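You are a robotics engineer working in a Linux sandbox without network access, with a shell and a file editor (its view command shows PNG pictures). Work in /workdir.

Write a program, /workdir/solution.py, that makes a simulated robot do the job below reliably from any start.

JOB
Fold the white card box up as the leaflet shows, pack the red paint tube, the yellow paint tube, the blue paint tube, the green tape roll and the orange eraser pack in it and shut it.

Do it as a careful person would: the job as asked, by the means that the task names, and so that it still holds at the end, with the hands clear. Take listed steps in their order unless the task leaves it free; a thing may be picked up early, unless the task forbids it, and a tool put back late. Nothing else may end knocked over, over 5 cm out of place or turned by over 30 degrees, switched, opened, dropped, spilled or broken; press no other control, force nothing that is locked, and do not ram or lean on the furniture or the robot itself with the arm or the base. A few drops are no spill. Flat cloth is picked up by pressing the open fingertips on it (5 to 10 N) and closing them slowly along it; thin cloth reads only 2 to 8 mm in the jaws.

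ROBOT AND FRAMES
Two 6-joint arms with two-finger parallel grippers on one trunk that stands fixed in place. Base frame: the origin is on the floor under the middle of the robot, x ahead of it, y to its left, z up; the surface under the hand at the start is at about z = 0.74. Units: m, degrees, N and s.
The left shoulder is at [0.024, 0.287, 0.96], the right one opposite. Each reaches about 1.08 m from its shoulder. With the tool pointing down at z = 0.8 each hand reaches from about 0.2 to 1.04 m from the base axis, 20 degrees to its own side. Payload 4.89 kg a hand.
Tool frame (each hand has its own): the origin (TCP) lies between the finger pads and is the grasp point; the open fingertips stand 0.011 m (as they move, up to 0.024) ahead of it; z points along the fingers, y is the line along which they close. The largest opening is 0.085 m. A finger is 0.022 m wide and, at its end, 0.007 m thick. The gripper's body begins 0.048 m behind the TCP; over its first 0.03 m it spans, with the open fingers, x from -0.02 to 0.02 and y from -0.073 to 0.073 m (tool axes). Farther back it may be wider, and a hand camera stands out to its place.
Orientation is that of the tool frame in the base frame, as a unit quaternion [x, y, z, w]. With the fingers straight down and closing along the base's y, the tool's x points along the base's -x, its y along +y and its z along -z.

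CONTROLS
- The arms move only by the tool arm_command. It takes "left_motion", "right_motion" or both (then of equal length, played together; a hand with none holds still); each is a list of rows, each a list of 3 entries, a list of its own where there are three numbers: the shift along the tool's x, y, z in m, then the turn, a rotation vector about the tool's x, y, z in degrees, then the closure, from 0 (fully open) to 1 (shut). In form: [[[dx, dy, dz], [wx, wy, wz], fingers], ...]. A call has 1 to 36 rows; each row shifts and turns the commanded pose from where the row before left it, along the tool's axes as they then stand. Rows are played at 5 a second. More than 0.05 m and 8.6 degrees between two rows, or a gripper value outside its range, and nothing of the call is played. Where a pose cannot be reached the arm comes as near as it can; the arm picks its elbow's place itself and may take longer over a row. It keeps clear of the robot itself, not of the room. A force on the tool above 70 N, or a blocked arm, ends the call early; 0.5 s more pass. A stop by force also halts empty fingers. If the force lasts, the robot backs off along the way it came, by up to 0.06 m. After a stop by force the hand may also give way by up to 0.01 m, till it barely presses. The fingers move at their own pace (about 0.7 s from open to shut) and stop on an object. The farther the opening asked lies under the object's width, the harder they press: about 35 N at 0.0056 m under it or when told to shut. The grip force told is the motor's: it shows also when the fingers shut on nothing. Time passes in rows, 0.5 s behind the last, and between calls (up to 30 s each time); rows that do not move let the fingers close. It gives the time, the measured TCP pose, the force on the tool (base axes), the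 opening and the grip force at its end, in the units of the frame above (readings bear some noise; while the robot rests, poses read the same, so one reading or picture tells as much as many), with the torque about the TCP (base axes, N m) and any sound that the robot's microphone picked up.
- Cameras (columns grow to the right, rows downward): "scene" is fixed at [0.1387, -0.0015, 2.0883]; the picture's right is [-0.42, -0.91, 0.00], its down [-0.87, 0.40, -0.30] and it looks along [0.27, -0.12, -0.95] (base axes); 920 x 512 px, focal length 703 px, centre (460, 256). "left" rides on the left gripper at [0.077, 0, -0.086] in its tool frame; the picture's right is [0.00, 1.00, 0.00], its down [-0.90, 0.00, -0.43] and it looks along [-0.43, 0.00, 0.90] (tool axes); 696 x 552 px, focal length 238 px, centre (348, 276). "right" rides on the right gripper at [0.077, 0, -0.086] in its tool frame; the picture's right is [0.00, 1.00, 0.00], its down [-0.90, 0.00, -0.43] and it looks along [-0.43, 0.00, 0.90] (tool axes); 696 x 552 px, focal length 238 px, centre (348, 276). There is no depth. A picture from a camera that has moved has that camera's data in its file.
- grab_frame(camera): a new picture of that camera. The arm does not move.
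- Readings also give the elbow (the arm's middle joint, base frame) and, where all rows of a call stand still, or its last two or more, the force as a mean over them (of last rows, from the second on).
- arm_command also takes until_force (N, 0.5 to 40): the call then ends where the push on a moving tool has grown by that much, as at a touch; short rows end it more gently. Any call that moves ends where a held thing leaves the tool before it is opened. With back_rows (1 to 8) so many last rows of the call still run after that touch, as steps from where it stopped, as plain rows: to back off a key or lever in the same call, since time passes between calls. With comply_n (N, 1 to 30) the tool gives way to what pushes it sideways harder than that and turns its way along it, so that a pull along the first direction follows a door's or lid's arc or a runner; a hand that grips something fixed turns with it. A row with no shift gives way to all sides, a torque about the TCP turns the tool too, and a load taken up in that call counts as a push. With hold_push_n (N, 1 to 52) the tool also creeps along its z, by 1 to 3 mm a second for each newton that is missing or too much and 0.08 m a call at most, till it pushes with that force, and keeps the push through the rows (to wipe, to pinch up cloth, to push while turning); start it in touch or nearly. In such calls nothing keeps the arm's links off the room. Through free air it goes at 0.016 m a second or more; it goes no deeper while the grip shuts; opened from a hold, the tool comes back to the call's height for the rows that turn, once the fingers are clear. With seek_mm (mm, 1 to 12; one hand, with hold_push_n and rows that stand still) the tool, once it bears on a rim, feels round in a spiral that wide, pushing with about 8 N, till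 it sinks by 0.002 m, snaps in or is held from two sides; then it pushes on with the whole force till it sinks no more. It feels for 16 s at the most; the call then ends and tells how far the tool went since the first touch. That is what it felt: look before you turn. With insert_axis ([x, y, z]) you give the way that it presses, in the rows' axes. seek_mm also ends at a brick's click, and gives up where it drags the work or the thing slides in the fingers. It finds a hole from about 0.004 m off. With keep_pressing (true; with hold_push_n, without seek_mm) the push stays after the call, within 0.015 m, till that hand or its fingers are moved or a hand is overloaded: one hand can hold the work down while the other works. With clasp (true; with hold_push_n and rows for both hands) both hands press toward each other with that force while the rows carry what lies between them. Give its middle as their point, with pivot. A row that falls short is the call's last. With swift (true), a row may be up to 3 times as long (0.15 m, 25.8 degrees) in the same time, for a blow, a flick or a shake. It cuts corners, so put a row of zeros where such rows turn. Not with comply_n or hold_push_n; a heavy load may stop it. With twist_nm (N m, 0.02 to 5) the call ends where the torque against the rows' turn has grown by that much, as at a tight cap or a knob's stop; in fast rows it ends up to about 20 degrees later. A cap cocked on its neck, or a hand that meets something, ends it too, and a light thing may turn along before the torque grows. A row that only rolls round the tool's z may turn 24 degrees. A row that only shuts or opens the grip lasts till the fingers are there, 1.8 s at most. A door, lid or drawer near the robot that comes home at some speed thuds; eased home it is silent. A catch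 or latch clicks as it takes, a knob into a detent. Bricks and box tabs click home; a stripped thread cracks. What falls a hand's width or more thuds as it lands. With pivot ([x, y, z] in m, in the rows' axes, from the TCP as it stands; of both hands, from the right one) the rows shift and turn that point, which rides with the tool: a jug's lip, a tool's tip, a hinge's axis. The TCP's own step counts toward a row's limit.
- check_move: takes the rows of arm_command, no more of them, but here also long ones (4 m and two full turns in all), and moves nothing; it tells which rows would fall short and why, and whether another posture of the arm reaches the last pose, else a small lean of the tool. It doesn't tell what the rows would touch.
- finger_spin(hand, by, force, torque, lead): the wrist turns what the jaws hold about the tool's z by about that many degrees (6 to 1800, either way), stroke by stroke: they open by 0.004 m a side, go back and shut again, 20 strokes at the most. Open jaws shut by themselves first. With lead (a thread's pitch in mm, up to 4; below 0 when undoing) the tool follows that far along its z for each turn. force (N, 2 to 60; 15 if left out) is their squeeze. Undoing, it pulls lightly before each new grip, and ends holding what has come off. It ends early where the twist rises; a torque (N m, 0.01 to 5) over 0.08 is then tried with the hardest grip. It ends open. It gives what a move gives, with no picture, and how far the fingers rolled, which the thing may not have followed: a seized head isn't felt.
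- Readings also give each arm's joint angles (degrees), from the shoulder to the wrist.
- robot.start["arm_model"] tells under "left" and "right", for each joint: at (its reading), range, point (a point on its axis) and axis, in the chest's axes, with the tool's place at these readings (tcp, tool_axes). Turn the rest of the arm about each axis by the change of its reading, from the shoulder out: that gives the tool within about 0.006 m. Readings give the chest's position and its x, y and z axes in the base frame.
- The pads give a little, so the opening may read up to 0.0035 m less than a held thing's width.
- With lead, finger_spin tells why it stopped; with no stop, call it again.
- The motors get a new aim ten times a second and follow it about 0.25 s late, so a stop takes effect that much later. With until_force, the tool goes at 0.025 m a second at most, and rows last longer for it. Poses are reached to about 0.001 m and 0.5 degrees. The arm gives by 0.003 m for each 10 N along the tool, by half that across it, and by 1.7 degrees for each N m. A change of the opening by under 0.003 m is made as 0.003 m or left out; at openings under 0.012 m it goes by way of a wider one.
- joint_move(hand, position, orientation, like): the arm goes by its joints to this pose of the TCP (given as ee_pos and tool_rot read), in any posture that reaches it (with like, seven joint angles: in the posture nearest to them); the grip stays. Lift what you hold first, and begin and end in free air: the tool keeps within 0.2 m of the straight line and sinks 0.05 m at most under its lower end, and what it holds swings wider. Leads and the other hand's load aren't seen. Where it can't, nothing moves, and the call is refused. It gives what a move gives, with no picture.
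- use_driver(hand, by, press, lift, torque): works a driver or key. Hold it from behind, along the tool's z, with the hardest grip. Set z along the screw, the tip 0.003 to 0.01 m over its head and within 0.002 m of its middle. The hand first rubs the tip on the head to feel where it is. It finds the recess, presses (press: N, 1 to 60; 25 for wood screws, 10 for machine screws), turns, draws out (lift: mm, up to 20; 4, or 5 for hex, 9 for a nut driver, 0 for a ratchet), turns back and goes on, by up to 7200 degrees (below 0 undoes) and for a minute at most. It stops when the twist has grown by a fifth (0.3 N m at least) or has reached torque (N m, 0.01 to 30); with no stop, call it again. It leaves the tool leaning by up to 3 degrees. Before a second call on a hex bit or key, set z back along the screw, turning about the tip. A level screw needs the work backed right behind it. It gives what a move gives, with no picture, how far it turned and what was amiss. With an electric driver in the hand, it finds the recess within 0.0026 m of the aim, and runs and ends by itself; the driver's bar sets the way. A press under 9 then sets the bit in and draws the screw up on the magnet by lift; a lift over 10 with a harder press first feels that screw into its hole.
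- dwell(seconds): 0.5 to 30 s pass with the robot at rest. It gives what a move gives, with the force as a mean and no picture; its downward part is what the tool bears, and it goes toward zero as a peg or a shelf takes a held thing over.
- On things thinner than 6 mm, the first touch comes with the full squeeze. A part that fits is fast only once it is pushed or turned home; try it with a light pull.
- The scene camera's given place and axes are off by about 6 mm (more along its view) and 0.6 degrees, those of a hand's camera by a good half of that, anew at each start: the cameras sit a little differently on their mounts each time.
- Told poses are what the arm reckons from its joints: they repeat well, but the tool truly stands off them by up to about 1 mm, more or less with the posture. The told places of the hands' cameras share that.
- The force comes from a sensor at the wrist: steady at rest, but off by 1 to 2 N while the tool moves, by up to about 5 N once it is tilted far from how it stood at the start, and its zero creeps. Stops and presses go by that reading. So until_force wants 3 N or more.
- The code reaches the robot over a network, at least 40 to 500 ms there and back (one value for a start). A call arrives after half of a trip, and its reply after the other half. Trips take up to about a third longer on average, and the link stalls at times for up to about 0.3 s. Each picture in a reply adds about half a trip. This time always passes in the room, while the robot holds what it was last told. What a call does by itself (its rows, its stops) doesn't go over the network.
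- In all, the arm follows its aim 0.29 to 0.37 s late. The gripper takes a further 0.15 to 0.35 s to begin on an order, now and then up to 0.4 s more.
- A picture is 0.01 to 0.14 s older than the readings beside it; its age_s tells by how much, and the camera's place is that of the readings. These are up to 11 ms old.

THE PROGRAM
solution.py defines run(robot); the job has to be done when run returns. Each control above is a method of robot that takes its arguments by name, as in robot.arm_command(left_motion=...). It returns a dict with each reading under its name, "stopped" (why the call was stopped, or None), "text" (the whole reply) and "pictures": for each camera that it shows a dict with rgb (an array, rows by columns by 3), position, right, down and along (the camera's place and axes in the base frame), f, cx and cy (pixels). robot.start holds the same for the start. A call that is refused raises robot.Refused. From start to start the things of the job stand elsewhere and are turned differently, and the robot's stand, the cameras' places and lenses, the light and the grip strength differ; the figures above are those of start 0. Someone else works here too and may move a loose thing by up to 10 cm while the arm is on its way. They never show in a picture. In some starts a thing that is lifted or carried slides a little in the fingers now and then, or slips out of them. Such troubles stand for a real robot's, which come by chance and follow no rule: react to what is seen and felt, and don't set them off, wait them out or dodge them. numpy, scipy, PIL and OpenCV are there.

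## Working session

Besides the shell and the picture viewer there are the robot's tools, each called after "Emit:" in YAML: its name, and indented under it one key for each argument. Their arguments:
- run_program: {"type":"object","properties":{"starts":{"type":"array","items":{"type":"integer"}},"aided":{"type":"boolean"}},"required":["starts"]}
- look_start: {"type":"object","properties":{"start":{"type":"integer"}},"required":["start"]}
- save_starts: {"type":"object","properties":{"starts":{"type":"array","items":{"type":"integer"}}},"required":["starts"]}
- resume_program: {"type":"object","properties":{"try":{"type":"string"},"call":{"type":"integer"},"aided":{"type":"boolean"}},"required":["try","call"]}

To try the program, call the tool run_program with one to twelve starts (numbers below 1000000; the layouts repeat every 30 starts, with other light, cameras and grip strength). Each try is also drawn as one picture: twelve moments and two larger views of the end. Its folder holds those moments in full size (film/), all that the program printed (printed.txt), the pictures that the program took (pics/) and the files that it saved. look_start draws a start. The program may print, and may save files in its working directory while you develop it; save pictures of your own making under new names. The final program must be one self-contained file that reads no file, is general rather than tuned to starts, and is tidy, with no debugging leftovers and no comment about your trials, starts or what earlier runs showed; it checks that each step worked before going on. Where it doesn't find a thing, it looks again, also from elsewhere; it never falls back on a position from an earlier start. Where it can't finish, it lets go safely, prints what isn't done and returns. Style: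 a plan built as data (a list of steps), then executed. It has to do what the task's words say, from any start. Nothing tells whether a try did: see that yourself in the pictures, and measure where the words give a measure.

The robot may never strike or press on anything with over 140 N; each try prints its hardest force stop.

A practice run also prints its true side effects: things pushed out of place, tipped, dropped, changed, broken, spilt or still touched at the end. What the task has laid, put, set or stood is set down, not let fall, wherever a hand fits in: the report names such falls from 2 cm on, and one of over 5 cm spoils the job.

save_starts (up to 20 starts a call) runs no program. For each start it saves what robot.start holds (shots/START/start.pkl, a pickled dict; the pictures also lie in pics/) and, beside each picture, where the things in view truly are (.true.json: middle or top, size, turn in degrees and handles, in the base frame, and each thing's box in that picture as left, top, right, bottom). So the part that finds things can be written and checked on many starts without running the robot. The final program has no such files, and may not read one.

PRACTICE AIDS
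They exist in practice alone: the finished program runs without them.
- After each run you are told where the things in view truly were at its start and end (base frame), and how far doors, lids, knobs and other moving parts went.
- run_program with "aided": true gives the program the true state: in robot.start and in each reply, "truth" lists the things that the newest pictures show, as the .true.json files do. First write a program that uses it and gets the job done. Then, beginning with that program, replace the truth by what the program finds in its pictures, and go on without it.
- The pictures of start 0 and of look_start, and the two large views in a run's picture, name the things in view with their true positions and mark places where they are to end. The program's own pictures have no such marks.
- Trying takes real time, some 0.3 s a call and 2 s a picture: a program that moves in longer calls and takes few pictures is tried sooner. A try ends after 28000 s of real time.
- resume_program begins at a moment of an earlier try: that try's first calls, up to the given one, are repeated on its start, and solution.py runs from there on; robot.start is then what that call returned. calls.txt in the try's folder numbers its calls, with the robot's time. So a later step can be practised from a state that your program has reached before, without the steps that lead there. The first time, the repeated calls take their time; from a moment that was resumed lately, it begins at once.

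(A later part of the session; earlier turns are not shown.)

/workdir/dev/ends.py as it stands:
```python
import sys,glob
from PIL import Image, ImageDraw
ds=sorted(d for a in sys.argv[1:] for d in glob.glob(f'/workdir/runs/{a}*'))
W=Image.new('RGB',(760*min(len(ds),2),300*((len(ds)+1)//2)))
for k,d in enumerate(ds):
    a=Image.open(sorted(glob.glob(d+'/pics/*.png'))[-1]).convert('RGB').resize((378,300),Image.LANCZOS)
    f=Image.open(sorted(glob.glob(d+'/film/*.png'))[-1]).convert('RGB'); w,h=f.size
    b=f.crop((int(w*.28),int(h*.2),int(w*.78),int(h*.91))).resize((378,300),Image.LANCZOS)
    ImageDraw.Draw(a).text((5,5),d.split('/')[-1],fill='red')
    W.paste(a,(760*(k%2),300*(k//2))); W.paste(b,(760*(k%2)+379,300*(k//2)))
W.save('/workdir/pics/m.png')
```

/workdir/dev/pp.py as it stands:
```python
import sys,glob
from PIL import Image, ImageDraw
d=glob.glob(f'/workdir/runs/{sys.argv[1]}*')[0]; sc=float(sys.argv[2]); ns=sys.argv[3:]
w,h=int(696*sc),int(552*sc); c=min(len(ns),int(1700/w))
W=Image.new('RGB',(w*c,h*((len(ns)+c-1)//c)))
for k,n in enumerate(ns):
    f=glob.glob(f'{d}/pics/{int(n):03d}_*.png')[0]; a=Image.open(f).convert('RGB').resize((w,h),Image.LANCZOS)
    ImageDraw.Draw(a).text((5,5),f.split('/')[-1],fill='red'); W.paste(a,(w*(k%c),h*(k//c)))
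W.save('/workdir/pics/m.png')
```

View /workdir/pics/m.png

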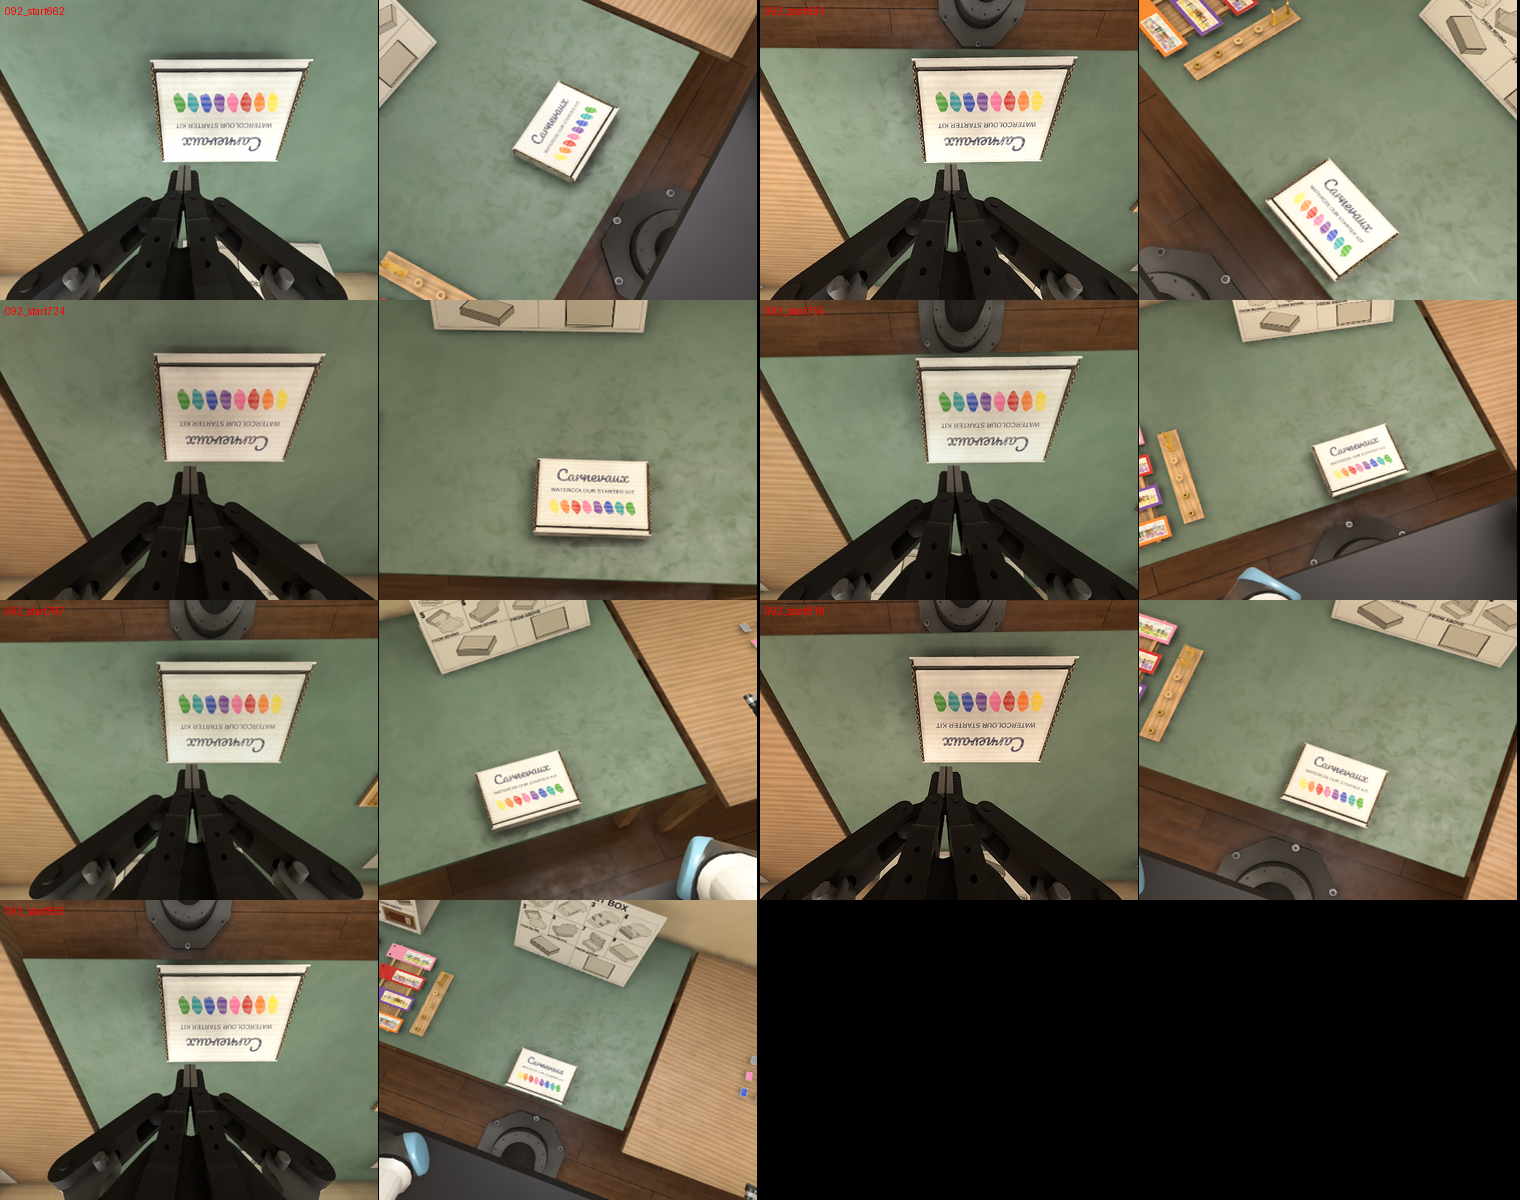

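Emit:
run_program:
  starts: [888,919,952,983,1015,1047,1078]

```text
start 888: the program ran to its end; ended at 838 s after 405 calls; force stops 0; side effects: none; picture: runs/093_start888/film.png
truly, at the start (base frame, m): white card box middle [0.659, -0.042, 0.741], turned -113.0 degrees; red paint tube middle [0.526, 0.179, 0.75], turned 23.0 degrees; white card box inside top [0.66, -0.043, 0.743], turned -113.0 degrees; yellow paint tube middle [0.683, 0.21, 0.75], turned 74.0 degrees; blue paint tube middle [0.773, 0.201, 0.75], turned 169.0 degrees; green tape roll middle [0.564, -0.215, 0.749], turned -93.0 degrees; orange eraser pack middle [0.751, -0.286, 0.749], turned -172.0 degrees; white card box right side middle [0.613, -0.152, 0.741], turned to 0.0 degrees (shut 90.0, open 0.0); white card box right back ear middle [0.697, -0.187, 0.741], turned to 0.0 degrees (shut 90.0, open 0.0); white card box right front ear middle [0.526, -0.116, 0.741], turned to -0.0 degrees (shut 90.0, open 0.0); white card box right lid wing middle [0.784, -0.212, 0.741], turned to 0.0 degrees (shut 90.0, open 0.0); brass thumb nut middle [0.535, 0.362, 0.754], turned 90.0 degrees; white card box back wall middle [0.744, -0.077, 0.741], turned to -0.0 degrees (shut 90.0, open 0.0); brass thumb nut middle [0.585, 0.362, 0.754], turned 90.0 degrees; white card box left front ear middle [0.617, 0.104, 0.741], turned to -0.0 degrees (shut 90.0, open 0.0); leather washer middle [0.635, 0.362, 0.758], turned 90.0 degrees
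truly, at the end (base frame, m): white card box middle [0.534, -0.065, 0.741], turned -90.0 degrees; red paint tube middle [0.536, 0.002, 0.753], turned 0.0 degrees; white card box inside top [0.536, -0.065, 0.743], turned -90.0 degrees; yellow paint tube middle [0.536, -0.037, 0.753], turned -1.0 degrees; blue paint tube middle [0.54, -0.126, 0.753], turned -179.0 degrees; green tape roll middle [0.574, -0.082, 0.752], turned -3.0 degrees; orange eraser pack middle [0.513, -0.084, 0.752], turned -91.0 degrees; orange journal section middle [0.523, 0.505, 0.756], turned -90.0 degrees; brass thumb nut middle [0.535, 0.362, 0.754], turned 90.0 degrees; purple journal section middle [0.611, 0.505, 0.756], turned -90.0 degrees; brass thumb nut middle [0.585, 0.362, 0.754], turned 90.0 degrees; black back cover middle [0.53, 0.73, 0.756], turned -90.0 degrees; drying rest middle [0.655, 0.505, 0.747], turned -90.0 degrees; leather washer middle [0.635, 0.362, 0.758], turned 90.0 degrees; drying rest middle [0.53, 0.73, 0.747], turned -90.0 degrees; fittings board middle [0.645, 0.362, 0.749], turned -90.0 degrees
truly, parts that move: white card box right side turns from 90 (shut) to 0 (open) degrees: 0 at the start, 0 to 149.2 on the way, 89.2 at the end; white card box right back ear turns from 90 (shut) to 0 (open) degrees: 0 at the start, -39 to 158.9 on the way, 89.5 at the end; white card box right front ear turns from 90 (shut) to 0 (open) degrees: -0 at the start, -39.1 to 155.5 on the way, 89.6 at the end; white card box right lid wing turns from 90 (shut) to 0 (open) degrees: 0 at the start, 0 to 165.2 on the way, 97.5 at the end; white card box back wall turns from 90 (shut) to 0 (open) degrees: -0 at the start, -0.1 to 90.7 on the way, 89.7 at the end; white card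 box left front ear turns from 90 (shut) to 0 (open) degrees: -0 at the start, -38.1 to 152.5 on the way, 89.6 at the end; white card box front wall turns from 90 (shut) to 0 (open) degrees: -0 at the start, -0 to 92.3 on the way, 89.3 at the end; white card box wall top turns from 90 (shut) to 0 (open) degrees: -0 at the start, -0 to 97.9 on the way, 87.3 at the end

start 919: the program ran to its end; ended at 817 s after 412 calls; force stops 0; side effects: none; picture: runs/093_start919/film.png
truly, at the start (base frame, m): white card box middle [0.466, 0.011, 0.741], turned -90.0 degrees; red paint tube middle [0.434, 0.276, 0.75], turned -10.0 degrees; white card box inside top [0.468, 0.011, 0.743], turned -90.0 degrees; yellow paint tube middle [0.552, 0.228, 0.75], turned 53.0 degrees; blue paint tube middle [0.672, 0.232, 0.75], turned -8.0 degrees; green tape roll middle [0.529, -0.261, 0.749], turned 114.0 degrees; orange eraser pack middle [0.444, -0.219, 0.749], turned 91.0 degrees; white card box right lid wing middle [0.646, -0.099, 0.741], turned to 0.0 degrees (shut 90.0, open 0.0); white card box right back ear middle [0.556, -0.109, 0.741], turned to 0.0 degrees (shut 90.0, open 0.0); brass post bar middle [0.592, 0.412, 0.778], turned -90.0 degrees; leather washer middle [0.535, 0.412, 0.758], turned 90.0 degrees; white card box right side middle [0.465, -0.108, 0.741], turned to 0.0 degrees (shut 90.0, open 0.0); leather washer middle [0.485, 0.412, 0.758], turned 90.0 degrees; fittings board middle [0.495, 0.412, 0.749], turned -90.0 degrees; pink journal section middle [0.637, 0.555, 0.756], turned -90.0 degrees; white card box lid middle [0.644, 0.01, 0.741], turned to -0.0 degrees (shut 90.0, open 0.0)
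truly, at the end (base frame, m): white card box middle [0.435, -0.017, 0.741], turned -90.0 degrees; red paint tube middle [0.432, 0.05, 0.753], turned -1.0 degrees; white card box inside top [0.436, -0.017, 0.743], turned -90.0 degrees; yellow paint tube middle [0.434, 0.012, 0.753], turned 1.0 degrees; blue paint tube middle [0.434, -0.079, 0.753], turned 0.0 degrees; green tape roll middle [0.472, -0.035, 0.752], turned -161.0 degrees; orange eraser pack middle [0.412, -0.034, 0.752], turned 89.0 degrees; purple journal section middle [0.461, 0.555, 0.756], turned -90.0 degrees; brass thumb nut middle [0.435, 0.412, 0.754], turned 90.0 degrees; leather washer middle [0.485, 0.412, 0.758], turned 90.0 degrees; drying rest middle [0.505, 0.555, 0.747], turned -90.0 degrees; fittings board middle [0.495, 0.412, 0.749], turned -90.0 degrees; leather washer middle [0.535, 0.412, 0.758], turned 90.0 degrees; red journal section middle [0.549, 0.555, 0.756], turned -90.0 degrees; brass post bar middle [0.592, 0.412, 0.778], turned -90.0 degrees; pink journal section middle [0.637, 0.555, 0.756], turned -90.0 degrees
truly, parts that move: white card box right lid wing turns from 90 (shut) to 0 (open) degrees: 0 at the start, 0 to 163.1 on the way, 95.9 at the end; white card box right back ear turns from 90 (shut) to 0 (open) degrees: 0 at the start, -48.3 to 159.2 on the way, 89.4 at the end; white card box right side turns from 90 (shut) to 0 (open) degrees: 0 at the start, 0 to 151.6 on the way, 91.2 at the end; white card box lid turns from 90 (shut) to 0 (open) degrees: -0 at the start, -0 to 94.1 on the way, 94.1 at the end; white card box left back ear turns from 90 (shut) to 0 (open) degrees: 0 at the start, -48.6 to 158.9 on the way, 89.4 at the end; white card box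 front wall turns from 90 (shut) to 0 (open) degrees: -0 at the start, -0 to 91.7 on the way, 89.4 at the end; white card box back wall turns from 90 (shut) to 0 (open) degrees: -0 at the start, -0.2 to 89.1 on the way, 87.3 at the end; white card box wall top turns from 90 (shut) to 0 (open) degrees: -0 at the start, -0 to 98.1 on the way, 94.4 at the end

start 952: the program ran to its end; ended at 912 s after 404 calls; force stops 0; side effects: none; picture: runs/093_start952/film.png
truly, at the start (base frame, m): white card box middle [0.521, 0.019, 0.741], turned -102.0 degrees; red paint tube middle [0.366, 0.28, 0.75], turned 113.0 degrees; white card box inside top [0.522, 0.018, 0.743], turned -102.0 degrees; yellow paint tube middle [0.57, 0.328, 0.75], turned 7.0 degrees; blue paint tube middle [0.683, 0.2, 0.75], turned -127.0 degrees; green tape roll middle [0.599, -0.195, 0.749], turned -79.0 degrees; orange eraser pack middle [0.447, -0.231, 0.749], turned -24.0 degrees; white card box right lid wing middle [0.674, -0.126, 0.741], turned to 0.0 degrees (shut 90.0, open 0.0); white card box right back ear middle [0.584, -0.117, 0.741], turned to 0.0 degrees (shut 90.0, open 0.0); white card box lid middle [0.695, -0.019, 0.741], turned to -0.0 degrees (shut 90.0, open 0.0); leather washer middle [0.535, 0.462, 0.758], turned 90.0 degrees; leather washer middle [0.485, 0.462, 0.758], turned 90.0 degrees; brass post bar middle [0.592, 0.462, 0.778], turned -90.0 degrees; white card box back wall middle [0.61, -0.001, 0.741], turned to -0.0 degrees (shut 90.0, open 0.0); white card box right side middle [0.495, -0.098, 0.741], turned to 0.0 degrees (shut 90.0, open 0.0); white card box lid flap middle [0.775, -0.036, 0.741], turned to 0.0 degrees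 (shut 90.0, open 0.0)
truly, at the end (base frame, m): white card box middle [0.441, 0.037, 0.741], turned -90.0 degrees; red paint tube middle [0.446, 0.105, 0.753], turned -179.0 degrees; white card box inside top [0.443, 0.037, 0.743], turned -90.0 degrees; yellow paint tube middle [0.442, 0.065, 0.753], turned -2.0 degrees; blue paint tube middle [0.446, -0.024, 0.753], turned -179.0 degrees; green tape roll middle [0.479, 0.021, 0.752], turned 5.0 degrees; orange eraser pack middle [0.419, 0.02, 0.752], turned 89.0 degrees; brass thumb nut middle [0.385, 0.462, 0.754], turned 90.0 degrees; brass thumb nut middle [0.435, 0.462, 0.754], turned 90.0 degrees; leather washer middle [0.485, 0.462, 0.758], turned 90.0 degrees; orange journal section middle [0.373, 0.605, 0.756], turned -90.0 degrees; purple journal section middle [0.461, 0.605, 0.756], turned -90.0 degrees; fittings board middle [0.495, 0.462, 0.749], turned -90.0 degrees; leather washer middle [0.535, 0.462, 0.758], turned 90.0 degrees; drying rest middle [0.505, 0.605, 0.747], turned -90.0 degrees; red journal section middle [0.549, 0.605, 0.756], turned -90.0 degrees
truly, parts that move: white card box right lid wing turns from 90 (shut) to 0 (open) degrees: 0 at the start, 0 to 166.3 on the way, 98.2 at the end; white card box right back ear turns from 90 (shut) to 0 (open) degrees: 0 at the start, -48.3 to 157 on the way, 89.4 at the end; white card box lid turns from 90 (shut) to 0 (open) degrees: -0 at the start, -0 to 94.4 on the way, 94.4 at the end; white card box back wall turns from 90 (shut) to 0 (open) degrees: -0 at the start, -0 to 89.9 on the way, 87.3 at the end; white card box right side turns from 90 (shut) to 0 (open) degrees: 0 at the start, 0 to 151.6 on the way, 89.8 at the end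; white card box lid flap turns from 90 (shut) to 0 (open) degrees: 0 at the start, -2.3 to 103.9 on the way, 85.2 at the end; white card box left side turns from 90 (shut) to 0 (open) degrees: 0 at the start, 0 to 150.3 on the way, 89.8 at the end; white card box left front ear turns from 90 (shut) to 0 (open) degrees: -0 at the start, -43.4 to 154.7 on the way, 89.6 at the end

start 983: the program ran to its end; ended at 941 s after 465 calls; force stops 0; side effects: none; picture: runs/093_start983/film.png
truly, at the start (base frame, m): white card box middle [0.499, -0.091, 0.741], turned -89.0 degrees; red paint tube middle [0.409, 0.097, 0.75], turned -19.0 degrees; white card box inside top [0.501, -0.091, 0.743], turned -89.0 degrees; yellow paint tube middle [0.438, 0.274, 0.75], turned 150.0 degrees; blue paint tube middle [0.666, 0.164, 0.75], turned 28.0 degrees; green tape roll middle [0.465, -0.29, 0.749], turned 118.0 degrees; orange eraser pack middle [0.602, -0.299, 0.749], turned 147.0 degrees; white card box right lid wing middle [0.682, -0.198, 0.741], turned to 0.0 degrees (shut 90.0, open 0.0); white card box left lid wing middle [0.679, 0.02, 0.741], turned to 0.0 degrees (shut 90.0, open 0.0); white card box right back ear middle [0.592, -0.209, 0.741], turned to 0.0 degrees (shut 90.0, open 0.0); white card box left back ear middle [0.589, 0.029, 0.741], turned to 0.0 degrees (shut 90.0, open 0.0); brass post bar middle [0.592, 0.362, 0.778], turned -90.0 degrees; leather washer middle [0.535, 0.362, 0.758], turned 90.0 degrees; white card box left side middle [0.498, 0.028, 0.741], turned to 0.0 degrees (shut 90.0, open 0.0); white card box lid middle [0.678, -0.089, 0.741], turned to -0.0 degrees (shut 90.0, open 0.0); white card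 box right side middle [0.501, -0.21, 0.741], turned to 0.0 degrees (shut 90.0, open 0.0)
truly, at the end (base frame, m): white card box middle [0.436, -0.064, 0.741], turned -90.0 degrees; red paint tube middle [0.434, 0.004, 0.753], turned -1.0 degrees; white card box inside top [0.438, -0.064, 0.743], turned -90.0 degrees; yellow paint tube middle [0.441, -0.035, 0.753], turned 180.0 degrees; blue paint tube middle [0.435, -0.126, 0.753], turned 0.0 degrees; green tape roll middle [0.476, -0.08, 0.752], turned -150.0 degrees; orange eraser pack middle [0.413, -0.074, 0.752], turned -90.0 degrees; orange journal section middle [0.373, 0.505, 0.756], turned -90.0 degrees; purple journal section middle [0.461, 0.505, 0.756], turned -90.0 degrees; drying rest middle [0.505, 0.505, 0.747], turned -90.0 degrees; brass thumb nut middle [0.385, 0.362, 0.754], turned 90.0 degrees; brass thumb nut middle [0.435, 0.362, 0.754], turned 90.0 degrees; red journal section middle [0.549, 0.505, 0.756], turned -90.0 degrees; leather washer middle [0.485, 0.362, 0.758], turned 90.0 degrees; fittings board middle [0.495, 0.362, 0.749], turned -90.0 degrees; leather washer middle [0.535, 0.362, 0.758], turned 90.0 degrees
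truly, parts that move: white card box right lid wing turns from 90 (shut) to 0 (open) degrees: 0 at the start, 0 to 163.5 on the way, 96.4 at the end; white card box left lid wing turns from 90 (shut) to 0 (open) degrees: 0 at the start, 0 to 163.8 on the way, 96.5 at the end; white card box right back ear turns from 90 (shut) to 0 (open) degrees: 0 at the start, -45.4 to 158.5 on the way, 89.4 at the end; white card box left back ear turns from 90 (shut) to 0 (open) degrees: 0 at the start, -46.7 to 159.4 on the way, 89.4 at the end; white card box left side turns from 90 (shut) to 0 (open) degrees: 0 at the start, 0 to 151.1 on the way, 89.6 at the end; white card box lid turns from 90 (shut) to 0 (open) degrees: -0 at the start, -0 to 94.2 on the way, 94.2 at the end; white card box right side turns from 90 (shut) to 0 (open) degrees: 0 at the start, 0 to 150.8 on the way, 89.7 at the end; white card box back wall turns from 90 (shut) to 0 (open) degrees: -0 at the start, -0.2 to 90.7 on the way, 87.3 at the end
pack the orange eraser pack: the orange eraser pack slipped out

start 1015: the program ran to its end; ended at 843 s after 415 calls; force stops 0; side effects: none; picture: runs/093_start1015/film.png
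truly, at the start (base frame, m): white card box middle [0.487, 0.086, 0.741], turned -85.0 degrees; red paint tube middle [0.371, 0.406, 0.75], turned -150.0 degrees; white card box inside top [0.488, 0.086, 0.743], turned -85.0 degrees; yellow paint tube middle [0.478, 0.337, 0.75], turned -54.0 degrees; blue paint tube middle [0.579, 0.322, 0.75], turned 105.0 degrees; green tape roll middle [0.363, -0.174, 0.749], turned 123.0 degrees; orange eraser pack middle [0.518, -0.133, 0.749], turned -67.0 degrees; white card box right back ear middle [0.587, -0.025, 0.741], turned to 0.0 degrees (shut 90.0, open 0.0); white card box right side middle [0.496, -0.033, 0.741], turned to 0.0 degrees (shut 90.0, open 0.0); white card box right lid wing middle [0.676, -0.008, 0.741], turned to 0.0 degrees (shut 90.0, open 0.0); white card box back wall middle [0.578, 0.093, 0.741], turned to -0.0 degrees (shut 90.0, open 0.0); white card box right front ear middle [0.402, -0.04, 0.741], turned to -0.0 degrees (shut 90.0, open 0.0); white card box lid middle [0.664, 0.1, 0.741], turned to -0.0 degrees (shut 90.0, open 0.0); leather washer middle [0.485, 0.512, 0.758], turned 90.0 degrees; brass thumb nut middle [0.435, 0.512, 0.754], turned 90.0 degrees; brass thumb nut middle [0.385, 0.512, 0.754], turned 90.0 degrees
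truly, at the end (base frame, m): white card box middle [0.404, 0.059, 0.741], turned -90.0 degrees; red paint tube middle [0.407, 0.125, 0.753], turned 178.0 degrees; white card box inside top [0.405, 0.059, 0.743], turned -90.0 degrees; yellow paint tube middle [0.401, 0.088, 0.753], turned -2.0 degrees; blue paint tube middle [0.407, -0.002, 0.753], turned -178.0 degrees; green tape roll middle [0.439, 0.042, 0.752], turned -166.0 degrees; orange eraser pack middle [0.38, 0.043, 0.752], turned 89.0 degrees; brass thumb nut middle [0.385, 0.512, 0.754], turned 90.0 degrees; brass thumb nut middle [0.435, 0.512, 0.754], turned 90.0 degrees; leather washer middle [0.485, 0.512, 0.758], turned 90.0 degrees; fittings board middle [0.495, 0.512, 0.749], turned -90.0 degrees; leather washer middle [0.535, 0.512, 0.758], turned 90.0 degrees; orange journal section middle [0.373, 0.655, 0.756], turned -90.0 degrees; purple journal section middle [0.461, 0.655, 0.756], turned -90.0 degrees; brass post bar middle [0.592, 0.512, 0.778], turned -90.0 degrees; drying rest middle [0.505, 0.655, 0.747], turned -90.0 degrees
truly, parts that move: white card box right back ear turns from 90 (shut) to 0 (open) degrees: 0 at the start, -53.4 to 157 on the way, 89.4 at the end; white card box right side turns from 90 (shut) to 0 (open) degrees: 0 at the start, 0 to 153 on the way, 91.3 at the end; white card box right lid wing turns from 90 (shut) to 0 (open) degrees: 0 at the start, 0 to 165.6 on the way, 97.1 at the end; white card box back wall turns from 90 (shut) to 0 (open) degrees: -0 at the start, -0.1 to 90.6 on the way, 87.3 at the end; white card box right front ear turns from 90 (shut) to 0 (open) degrees: -0 at the start, -53.4 to 149.7 on the way, 89.6 at the end; white card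 box lid turns from 90 (shut) to 0 (open) degrees: -0 at the start, -0 to 94.5 on the way, 94.5 at the end; white card box left back ear turns from 90 (shut) to 0 (open) degrees: 0 at the start, -51 to 162.6 on the way, 89.4 at the end; white card box left side turns from 90 (shut) to 0 (open) degrees: 0 at the start, 0 to 152.3 on the way, 91.1 at the end

start 1047: the program ran to its end; ended at 938 s after 411 calls; force stops 0; side effects: none; picture: runs/093_start1047/film.png
truly, at the start (base frame, m): white card box middle [0.531, 0.11, 0.741], turned -121.0 degrees; red paint tube middle [0.412, 0.327, 0.75], turned 82.0 degrees; white card box inside top [0.532, 0.109, 0.743], turned -121.0 degrees; yellow paint tube middle [0.504, 0.373, 0.75], turned -145.0 degrees; blue paint tube middle [0.64, 0.379, 0.75], turned 83.0 degrees; green tape roll middle [0.37, -0.102, 0.749], turned -127.0 degrees; orange eraser pack middle [0.605, -0.198, 0.749], turned 112.0 degrees; leather washer middle [0.535, 0.512, 0.758], turned 90.0 degrees; leather washer middle [0.485, 0.512, 0.758], turned 90.0 degrees; brass post bar middle [0.592, 0.512, 0.778], turned -90.0 degrees; fittings board middle [0.495, 0.512, 0.749], turned -90.0 degrees; brass thumb nut middle [0.435, 0.512, 0.754], turned 90.0 degrees; white card box right back ear middle [0.549, -0.039, 0.741], turned to 0.0 degrees (shut 90.0, open 0.0); white card box right lid wing middle [0.631, -0.076, 0.742], turned to 0.0 degrees (shut 90.0, open 0.0); brass thumb nut middle [0.385, 0.512, 0.754], turned 90.0 degrees; white card box right side middle [0.47, 0.007, 0.741], turned to 0.0 degrees (shut 90.0, open 0.0)
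truly, at the end (base frame, m): white card box middle [0.429, 0.056, 0.741], turned -90.0 degrees; red paint tube middle [0.427, 0.124, 0.753], turned -1.0 degrees; white card box inside top [0.431, 0.056, 0.743], turned -90.0 degrees; yellow paint tube middle [0.434, 0.085, 0.753], turned -178.0 degrees; blue paint tube middle [0.429, -0.005, 0.753], turned -1.0 degrees; green tape roll middle [0.469, 0.041, 0.752], turned -53.0 degrees; orange eraser pack middle [0.408, 0.04, 0.752], turned -88.0 degrees; brass thumb nut middle [0.435, 0.512, 0.754], turned 90.0 degrees; leather washer middle [0.485, 0.512, 0.758], turned 90.0 degrees; fittings board middle [0.495, 0.512, 0.749], turned -90.0 degrees; leather washer middle [0.535, 0.512, 0.758], turned 90.0 degrees; purple journal section middle [0.461, 0.655, 0.756], turned -90.0 degrees; brass post bar middle [0.592, 0.512, 0.778], turned -90.0 degrees; drying rest middle [0.505, 0.655, 0.747], turned -90.0 degrees; red journal section middle [0.549, 0.655, 0.756], turned -90.0 degrees; pink journal section middle [0.637, 0.655, 0.756], turned -90.0 degrees
truly, parts that move: white card box right back ear turns from 90 (shut) to 0 (open) degrees: 0 at the start, -45.9 to 158.5 on the way, 90.1 at the end; white card box right lid wing turns from 90 (shut) to 0 (open) degrees: 0 at the start, 0 to 164.4 on the way, 97.2 at the end; white card box right side turns from 90 (shut) to 0 (open) degrees: 0 at the start, 0 to 150.9 on the way, 89.8 at the end; white card box left front ear turns from 90 (shut) to 0 (open) degrees: -0 at the start, -40.5 to 149.9 on the way, 89.6 at the end; white card box left side turns from 90 (shut) to 0 (open) degrees: -0 at the start, -0 to 149.6 on the way, 89.8 at the end; white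 card box left back ear turns from 90 (shut) to 0 (open) degrees: 0 at the start, -40.5 to 159.1 on the way, 90.2 at the end; white card box front wall turns from 90 (shut) to 0 (open) degrees: 0 at the start, 0 to 91.8 on the way, 89.4 at the end; white card box wall top turns from 90 (shut) to 0 (open) degrees: 0 at the start, 0 to 98.7 on the way, 92.6 at the end

start 1078: the program ran to its end; ended at 899 s after 433 calls; force stops 0; side effects: none; picture: runs/093_start1078/film.png
truly, at the start (base frame, m): white card box middle [0.556, 0.077, 0.741], turned -100.0 degrees; red paint tube middle [0.533, 0.302, 0.75], turned 134.0 degrees; white card box inside top [0.558, 0.077, 0.743], turned -100.0 degrees; yellow paint tube middle [0.629, 0.266, 0.75], turned 90.0 degrees; blue paint tube middle [0.726, 0.292, 0.75], turned 6.0 degrees; green tape roll middle [0.445, -0.19, 0.749], turned -90.0 degrees; orange eraser pack middle [0.628, -0.155, 0.749], turned -67.0 degrees; white card box right back ear middle [0.625, -0.056, 0.741], turned to 0.0 degrees (shut 90.0, open 0.0); leather washer middle [0.585, 0.462, 0.758], turned 90.0 degrees; brass thumb nut middle [0.535, 0.462, 0.754], turned 90.0 degrees; leather washer middle [0.635, 0.462, 0.758], turned 90.0 degrees; white card box right lid wing middle [0.715, -0.062, 0.741], turned to 0.0 degrees (shut 90.0, open 0.0); fittings board middle [0.595, 0.462, 0.749], turned -90.0 degrees; brass thumb nut middle [0.485, 0.462, 0.754], turned 90.0 degrees; brass post bar middle [0.692, 0.462, 0.778], turned -90.0 degrees; white card box right side middle [0.535, -0.04, 0.741], turned to 0.0 degrees (shut 90.0, open 0.0)
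truly, at the end (base frame, m): white card box middle [0.49, 0.036, 0.741], turned -90.0 degrees; red paint tube middle [0.495, 0.102, 0.753], turned -179.0 degrees; white card box inside top [0.492, 0.036, 0.743], turned -90.0 degrees; yellow paint tube middle [0.496, 0.064, 0.753], turned -178.0 degrees; blue paint tube middle [0.492, -0.026, 0.753], turned 1.0 degrees; green tape roll middle [0.531, 0.018, 0.752], turned -16.0 degrees; orange eraser pack middle [0.471, 0.018, 0.752], turned 90.0 degrees; brass thumb nut middle [0.485, 0.462, 0.754], turned 90.0 degrees; orange journal section middle [0.473, 0.605, 0.756], turned -90.0 degrees; brass thumb nut middle [0.535, 0.462, 0.754], turned 90.0 degrees; leather washer middle [0.585, 0.462, 0.758], turned 90.0 degrees; purple journal section middle [0.561, 0.605, 0.756], turned -90.0 degrees; fittings board middle [0.595, 0.462, 0.749], turned -90.0 degrees; leather washer middle [0.635, 0.462, 0.758], turned 90.0 degrees; drying rest middle [0.605, 0.605, 0.747], turned -90.0 degrees; red journal section middle [0.649, 0.605, 0.756], turned -90.0 degrees
truly, parts that move: white card box right back ear turns from 90 (shut) to 0 (open) degrees: 0 at the start, -39.7 to 156.3 on the way, 89.4 at the end; white card box right lid wing turns from 90 (shut) to 0 (open) degrees: 0 at the start, 0 to 161.7 on the way, 95.4 at the end; white card box right side turns from 90 (shut) to 0 (open) degrees: 0 at the start, 0 to 149.4 on the way, 89.7 at the end; white card box left side turns from 90 (shut) to 0 (open) degrees: 0 at the start, 0 to 149.9 on the way, 89.7 at the end; white card box left front ear turns from 90 (shut) to 0 (open) degrees: -0 at the start, -41.7 to 151.9 on the way, 89.6 at the end; white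 card box left back ear turns from 90 (shut) to 0 (open) degrees: 0 at the start, -41.6 to 159.4 on the way, 89.4 at the end; white card box front wall turns from 90 (shut) to 0 (open) degrees: -0 at the start, -0 to 92.1 on the way, 89.4 at the end; white card box back wall turns from 90 (shut) to 0 (open) degrees: -0 at the start, -0 to 90.2 on the way, 87.3 at the end
```

```bash
cd /workdir; python3 dev/ends.py 093; for r in runs/093_start*; do echo "$r: $(cut -c1-200 $r/printed.txt)"; done; cmp solution.py bak/final_092.py && cmp solution.py runs/093_start1078/solution.py && echo same; grep -nE "DEV|note\(|open\(|pickle|truth|imwrite|import " solution.py; grep -n "#" solution.py | grep -v -- "-----"; tail -28 solution.py; ls runs/093_start983/pics/*.png | xargs -n1 basename | tail -20 | tr '\n' ' '; echo; ls runs/092_start724/pics/*.png | xargs -n1 basename | tail -32 | tr '\n' ' '
```

```text
runs/093_start1015: 
runs/093_start1047: 
runs/093_start1078: 
runs/093_start888: 
runs/093_start919: 
runs/093_start952: 
runs/093_start983: pack the orange eraser pack: the orange eraser pack slipped out
same
6:from collections import namedtuple
8:import cv2
9:import numpy as np
10:from scipy.optimize import least_squares
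11:from scipy.spatial import KDTree
12:from scipy.spatial.transform import Rotation
344:# `least` is the lowest score that counts as seen, `grip` the opening that holds the thing without
345:# denting it and `slot` its place in the box: x, y and the turn of its length.
539:# How firmly the fit holds to zero the edges' common outward shift and a camera's turn and shift.
632:# Where a hand takes the lid: so far to its own side, and with the fingertips so far beyond the flap's crease.
636:# Pairs of fingertip places and camera headings from which the hands overlook the table.
    Step("fold the lid's flap", Job.fold_flap),
    *[Step(f"pack the {name}", Job.pack, (name,)) for name in THINGS],
    Step("check that all five things are in the box", Job.check_contents),
    Step("shut the lid", Job.shut),
    Step("take the hands away", Job.stand_clear),
]
TRIES = 7


def carry_out(job, step):
    """Does a step, and after a setback lets go and does it again. Tells whether it is done."""
    for _ in range(TRIES):
        try:
            step.action(job, *step.arguments)
            return True
        except (Setback, job.robot.Refused, ValueError) as setback:
            print(f"{step.what}: {setback}")
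            job.places.clear()
            job.let_go()
    return False


def run(robot):
    job = Job(robot)
    for number, step in enumerate(PLAN):
        if not carry_out(job, step):
            print("Not done:", "; ".join(step.what for step in PLAN[number:]))
            return
419_right.png 424_right.png 427_right.png 440_left.png 443_left.png 445_right.png 448_left.png 450_right.png 453_left.png 455_right.png 459_right.png 463_right.png 472_right.png 478_right.png 482_left.png 485_left.png 490_right.png 493_right.png 498_right.png 517_right.png 
338_left.png 347_left.png 354_left.png 359_left.png 362_left.png 373_left.png 376_left.png 378_right.png 382_left.png 385_left.png 395_left.png 401_left.png 405_left.png 408_left.png 410_right.png 414_right.png 417_right.png 427_right.png 433_right.png 437_left.png 440_left.png 442_right.png 447_right.png 450_right.png 459_right.png 465_right.png 469_left.png 473_left.png 477_right.png 480_right.png 485_right.png 504_right.png 
```

View /workdir/pics/m.png

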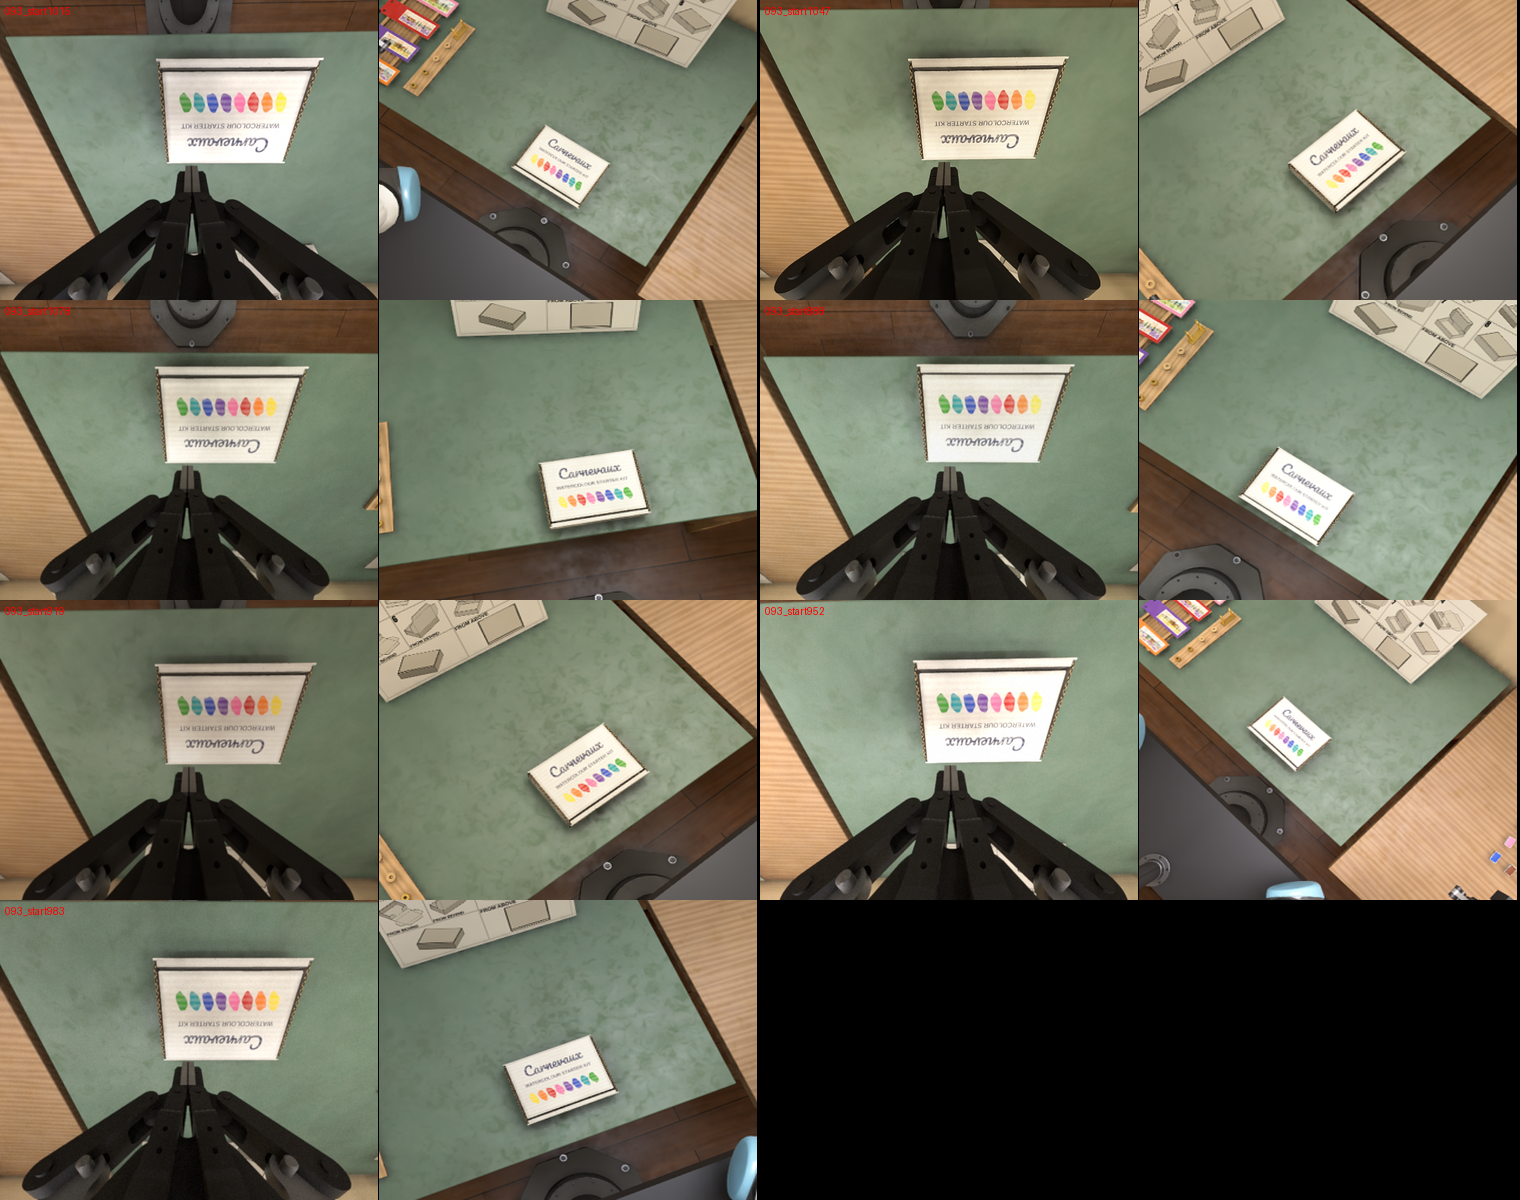

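```bash
cd /workdir; python3 dev/pp.py 093_start983 0.55 427 440 459 463 478 485; cp pics/m.png pics/m1.png; python3 dev/pp.py 092_start724 0.55 362 373 385; python3 -c "
from PIL import Image
a=[Image.open('/workdir/pics/m1.png'),Image.open('/workdir/pics/m.png')]
W=Image.new('RGB',(max(i.width for i in a),sum(i.height for i in a))); y=0
for i in a: W.paste(i,(0,y)); y+=i.height
W.save('/workdir/pics/m2.png')"; awk '$1>=376 && $1<=402' runs/093_start983/calls.txt | awk '{printf "%s:%s%s ", $1,$2,substr($4,1,1)}'
```

```text
376:774.0d 377:774.2g 378:775.5a 379:779.7a 380:782.1a 381:783.6a 382:787.6a 383:788.9a 384:790.7a 385:791.7a 386:793.4a 387:797.2a 388:798.4d 389:798.6g 390:802.3a 391:803.5d 392:803.6g 393:805.0d 394:805.2g 395:809.1a 396:810.3d 397:810.4g 398:811.8d 399:812.0g 400:816.8a 401:818.0d 402:818.1g 
```

View /workdir/pics/m2.png

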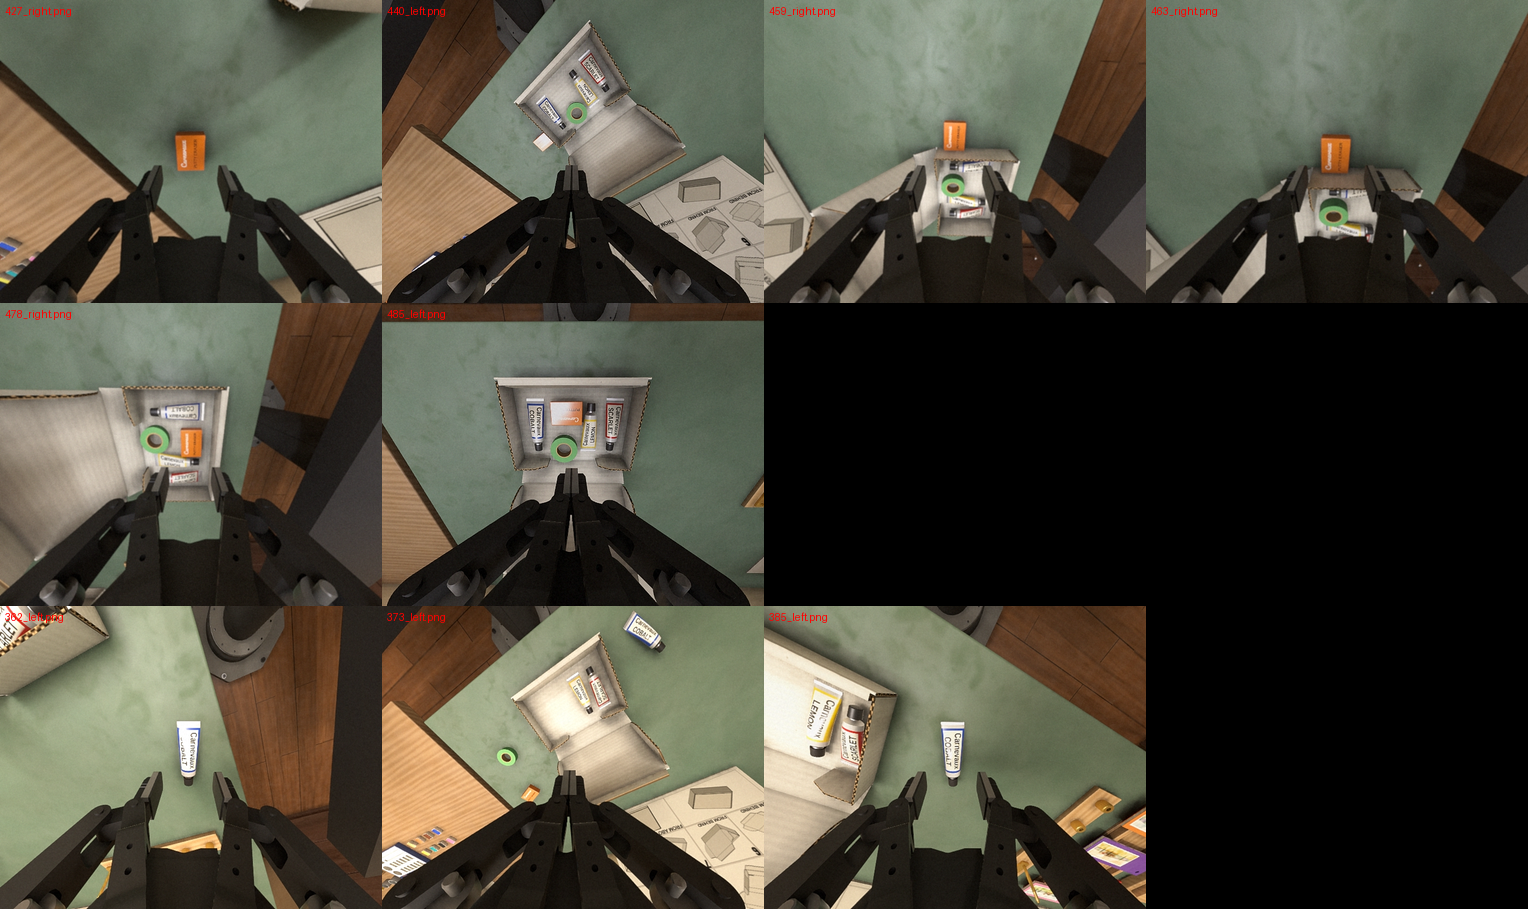

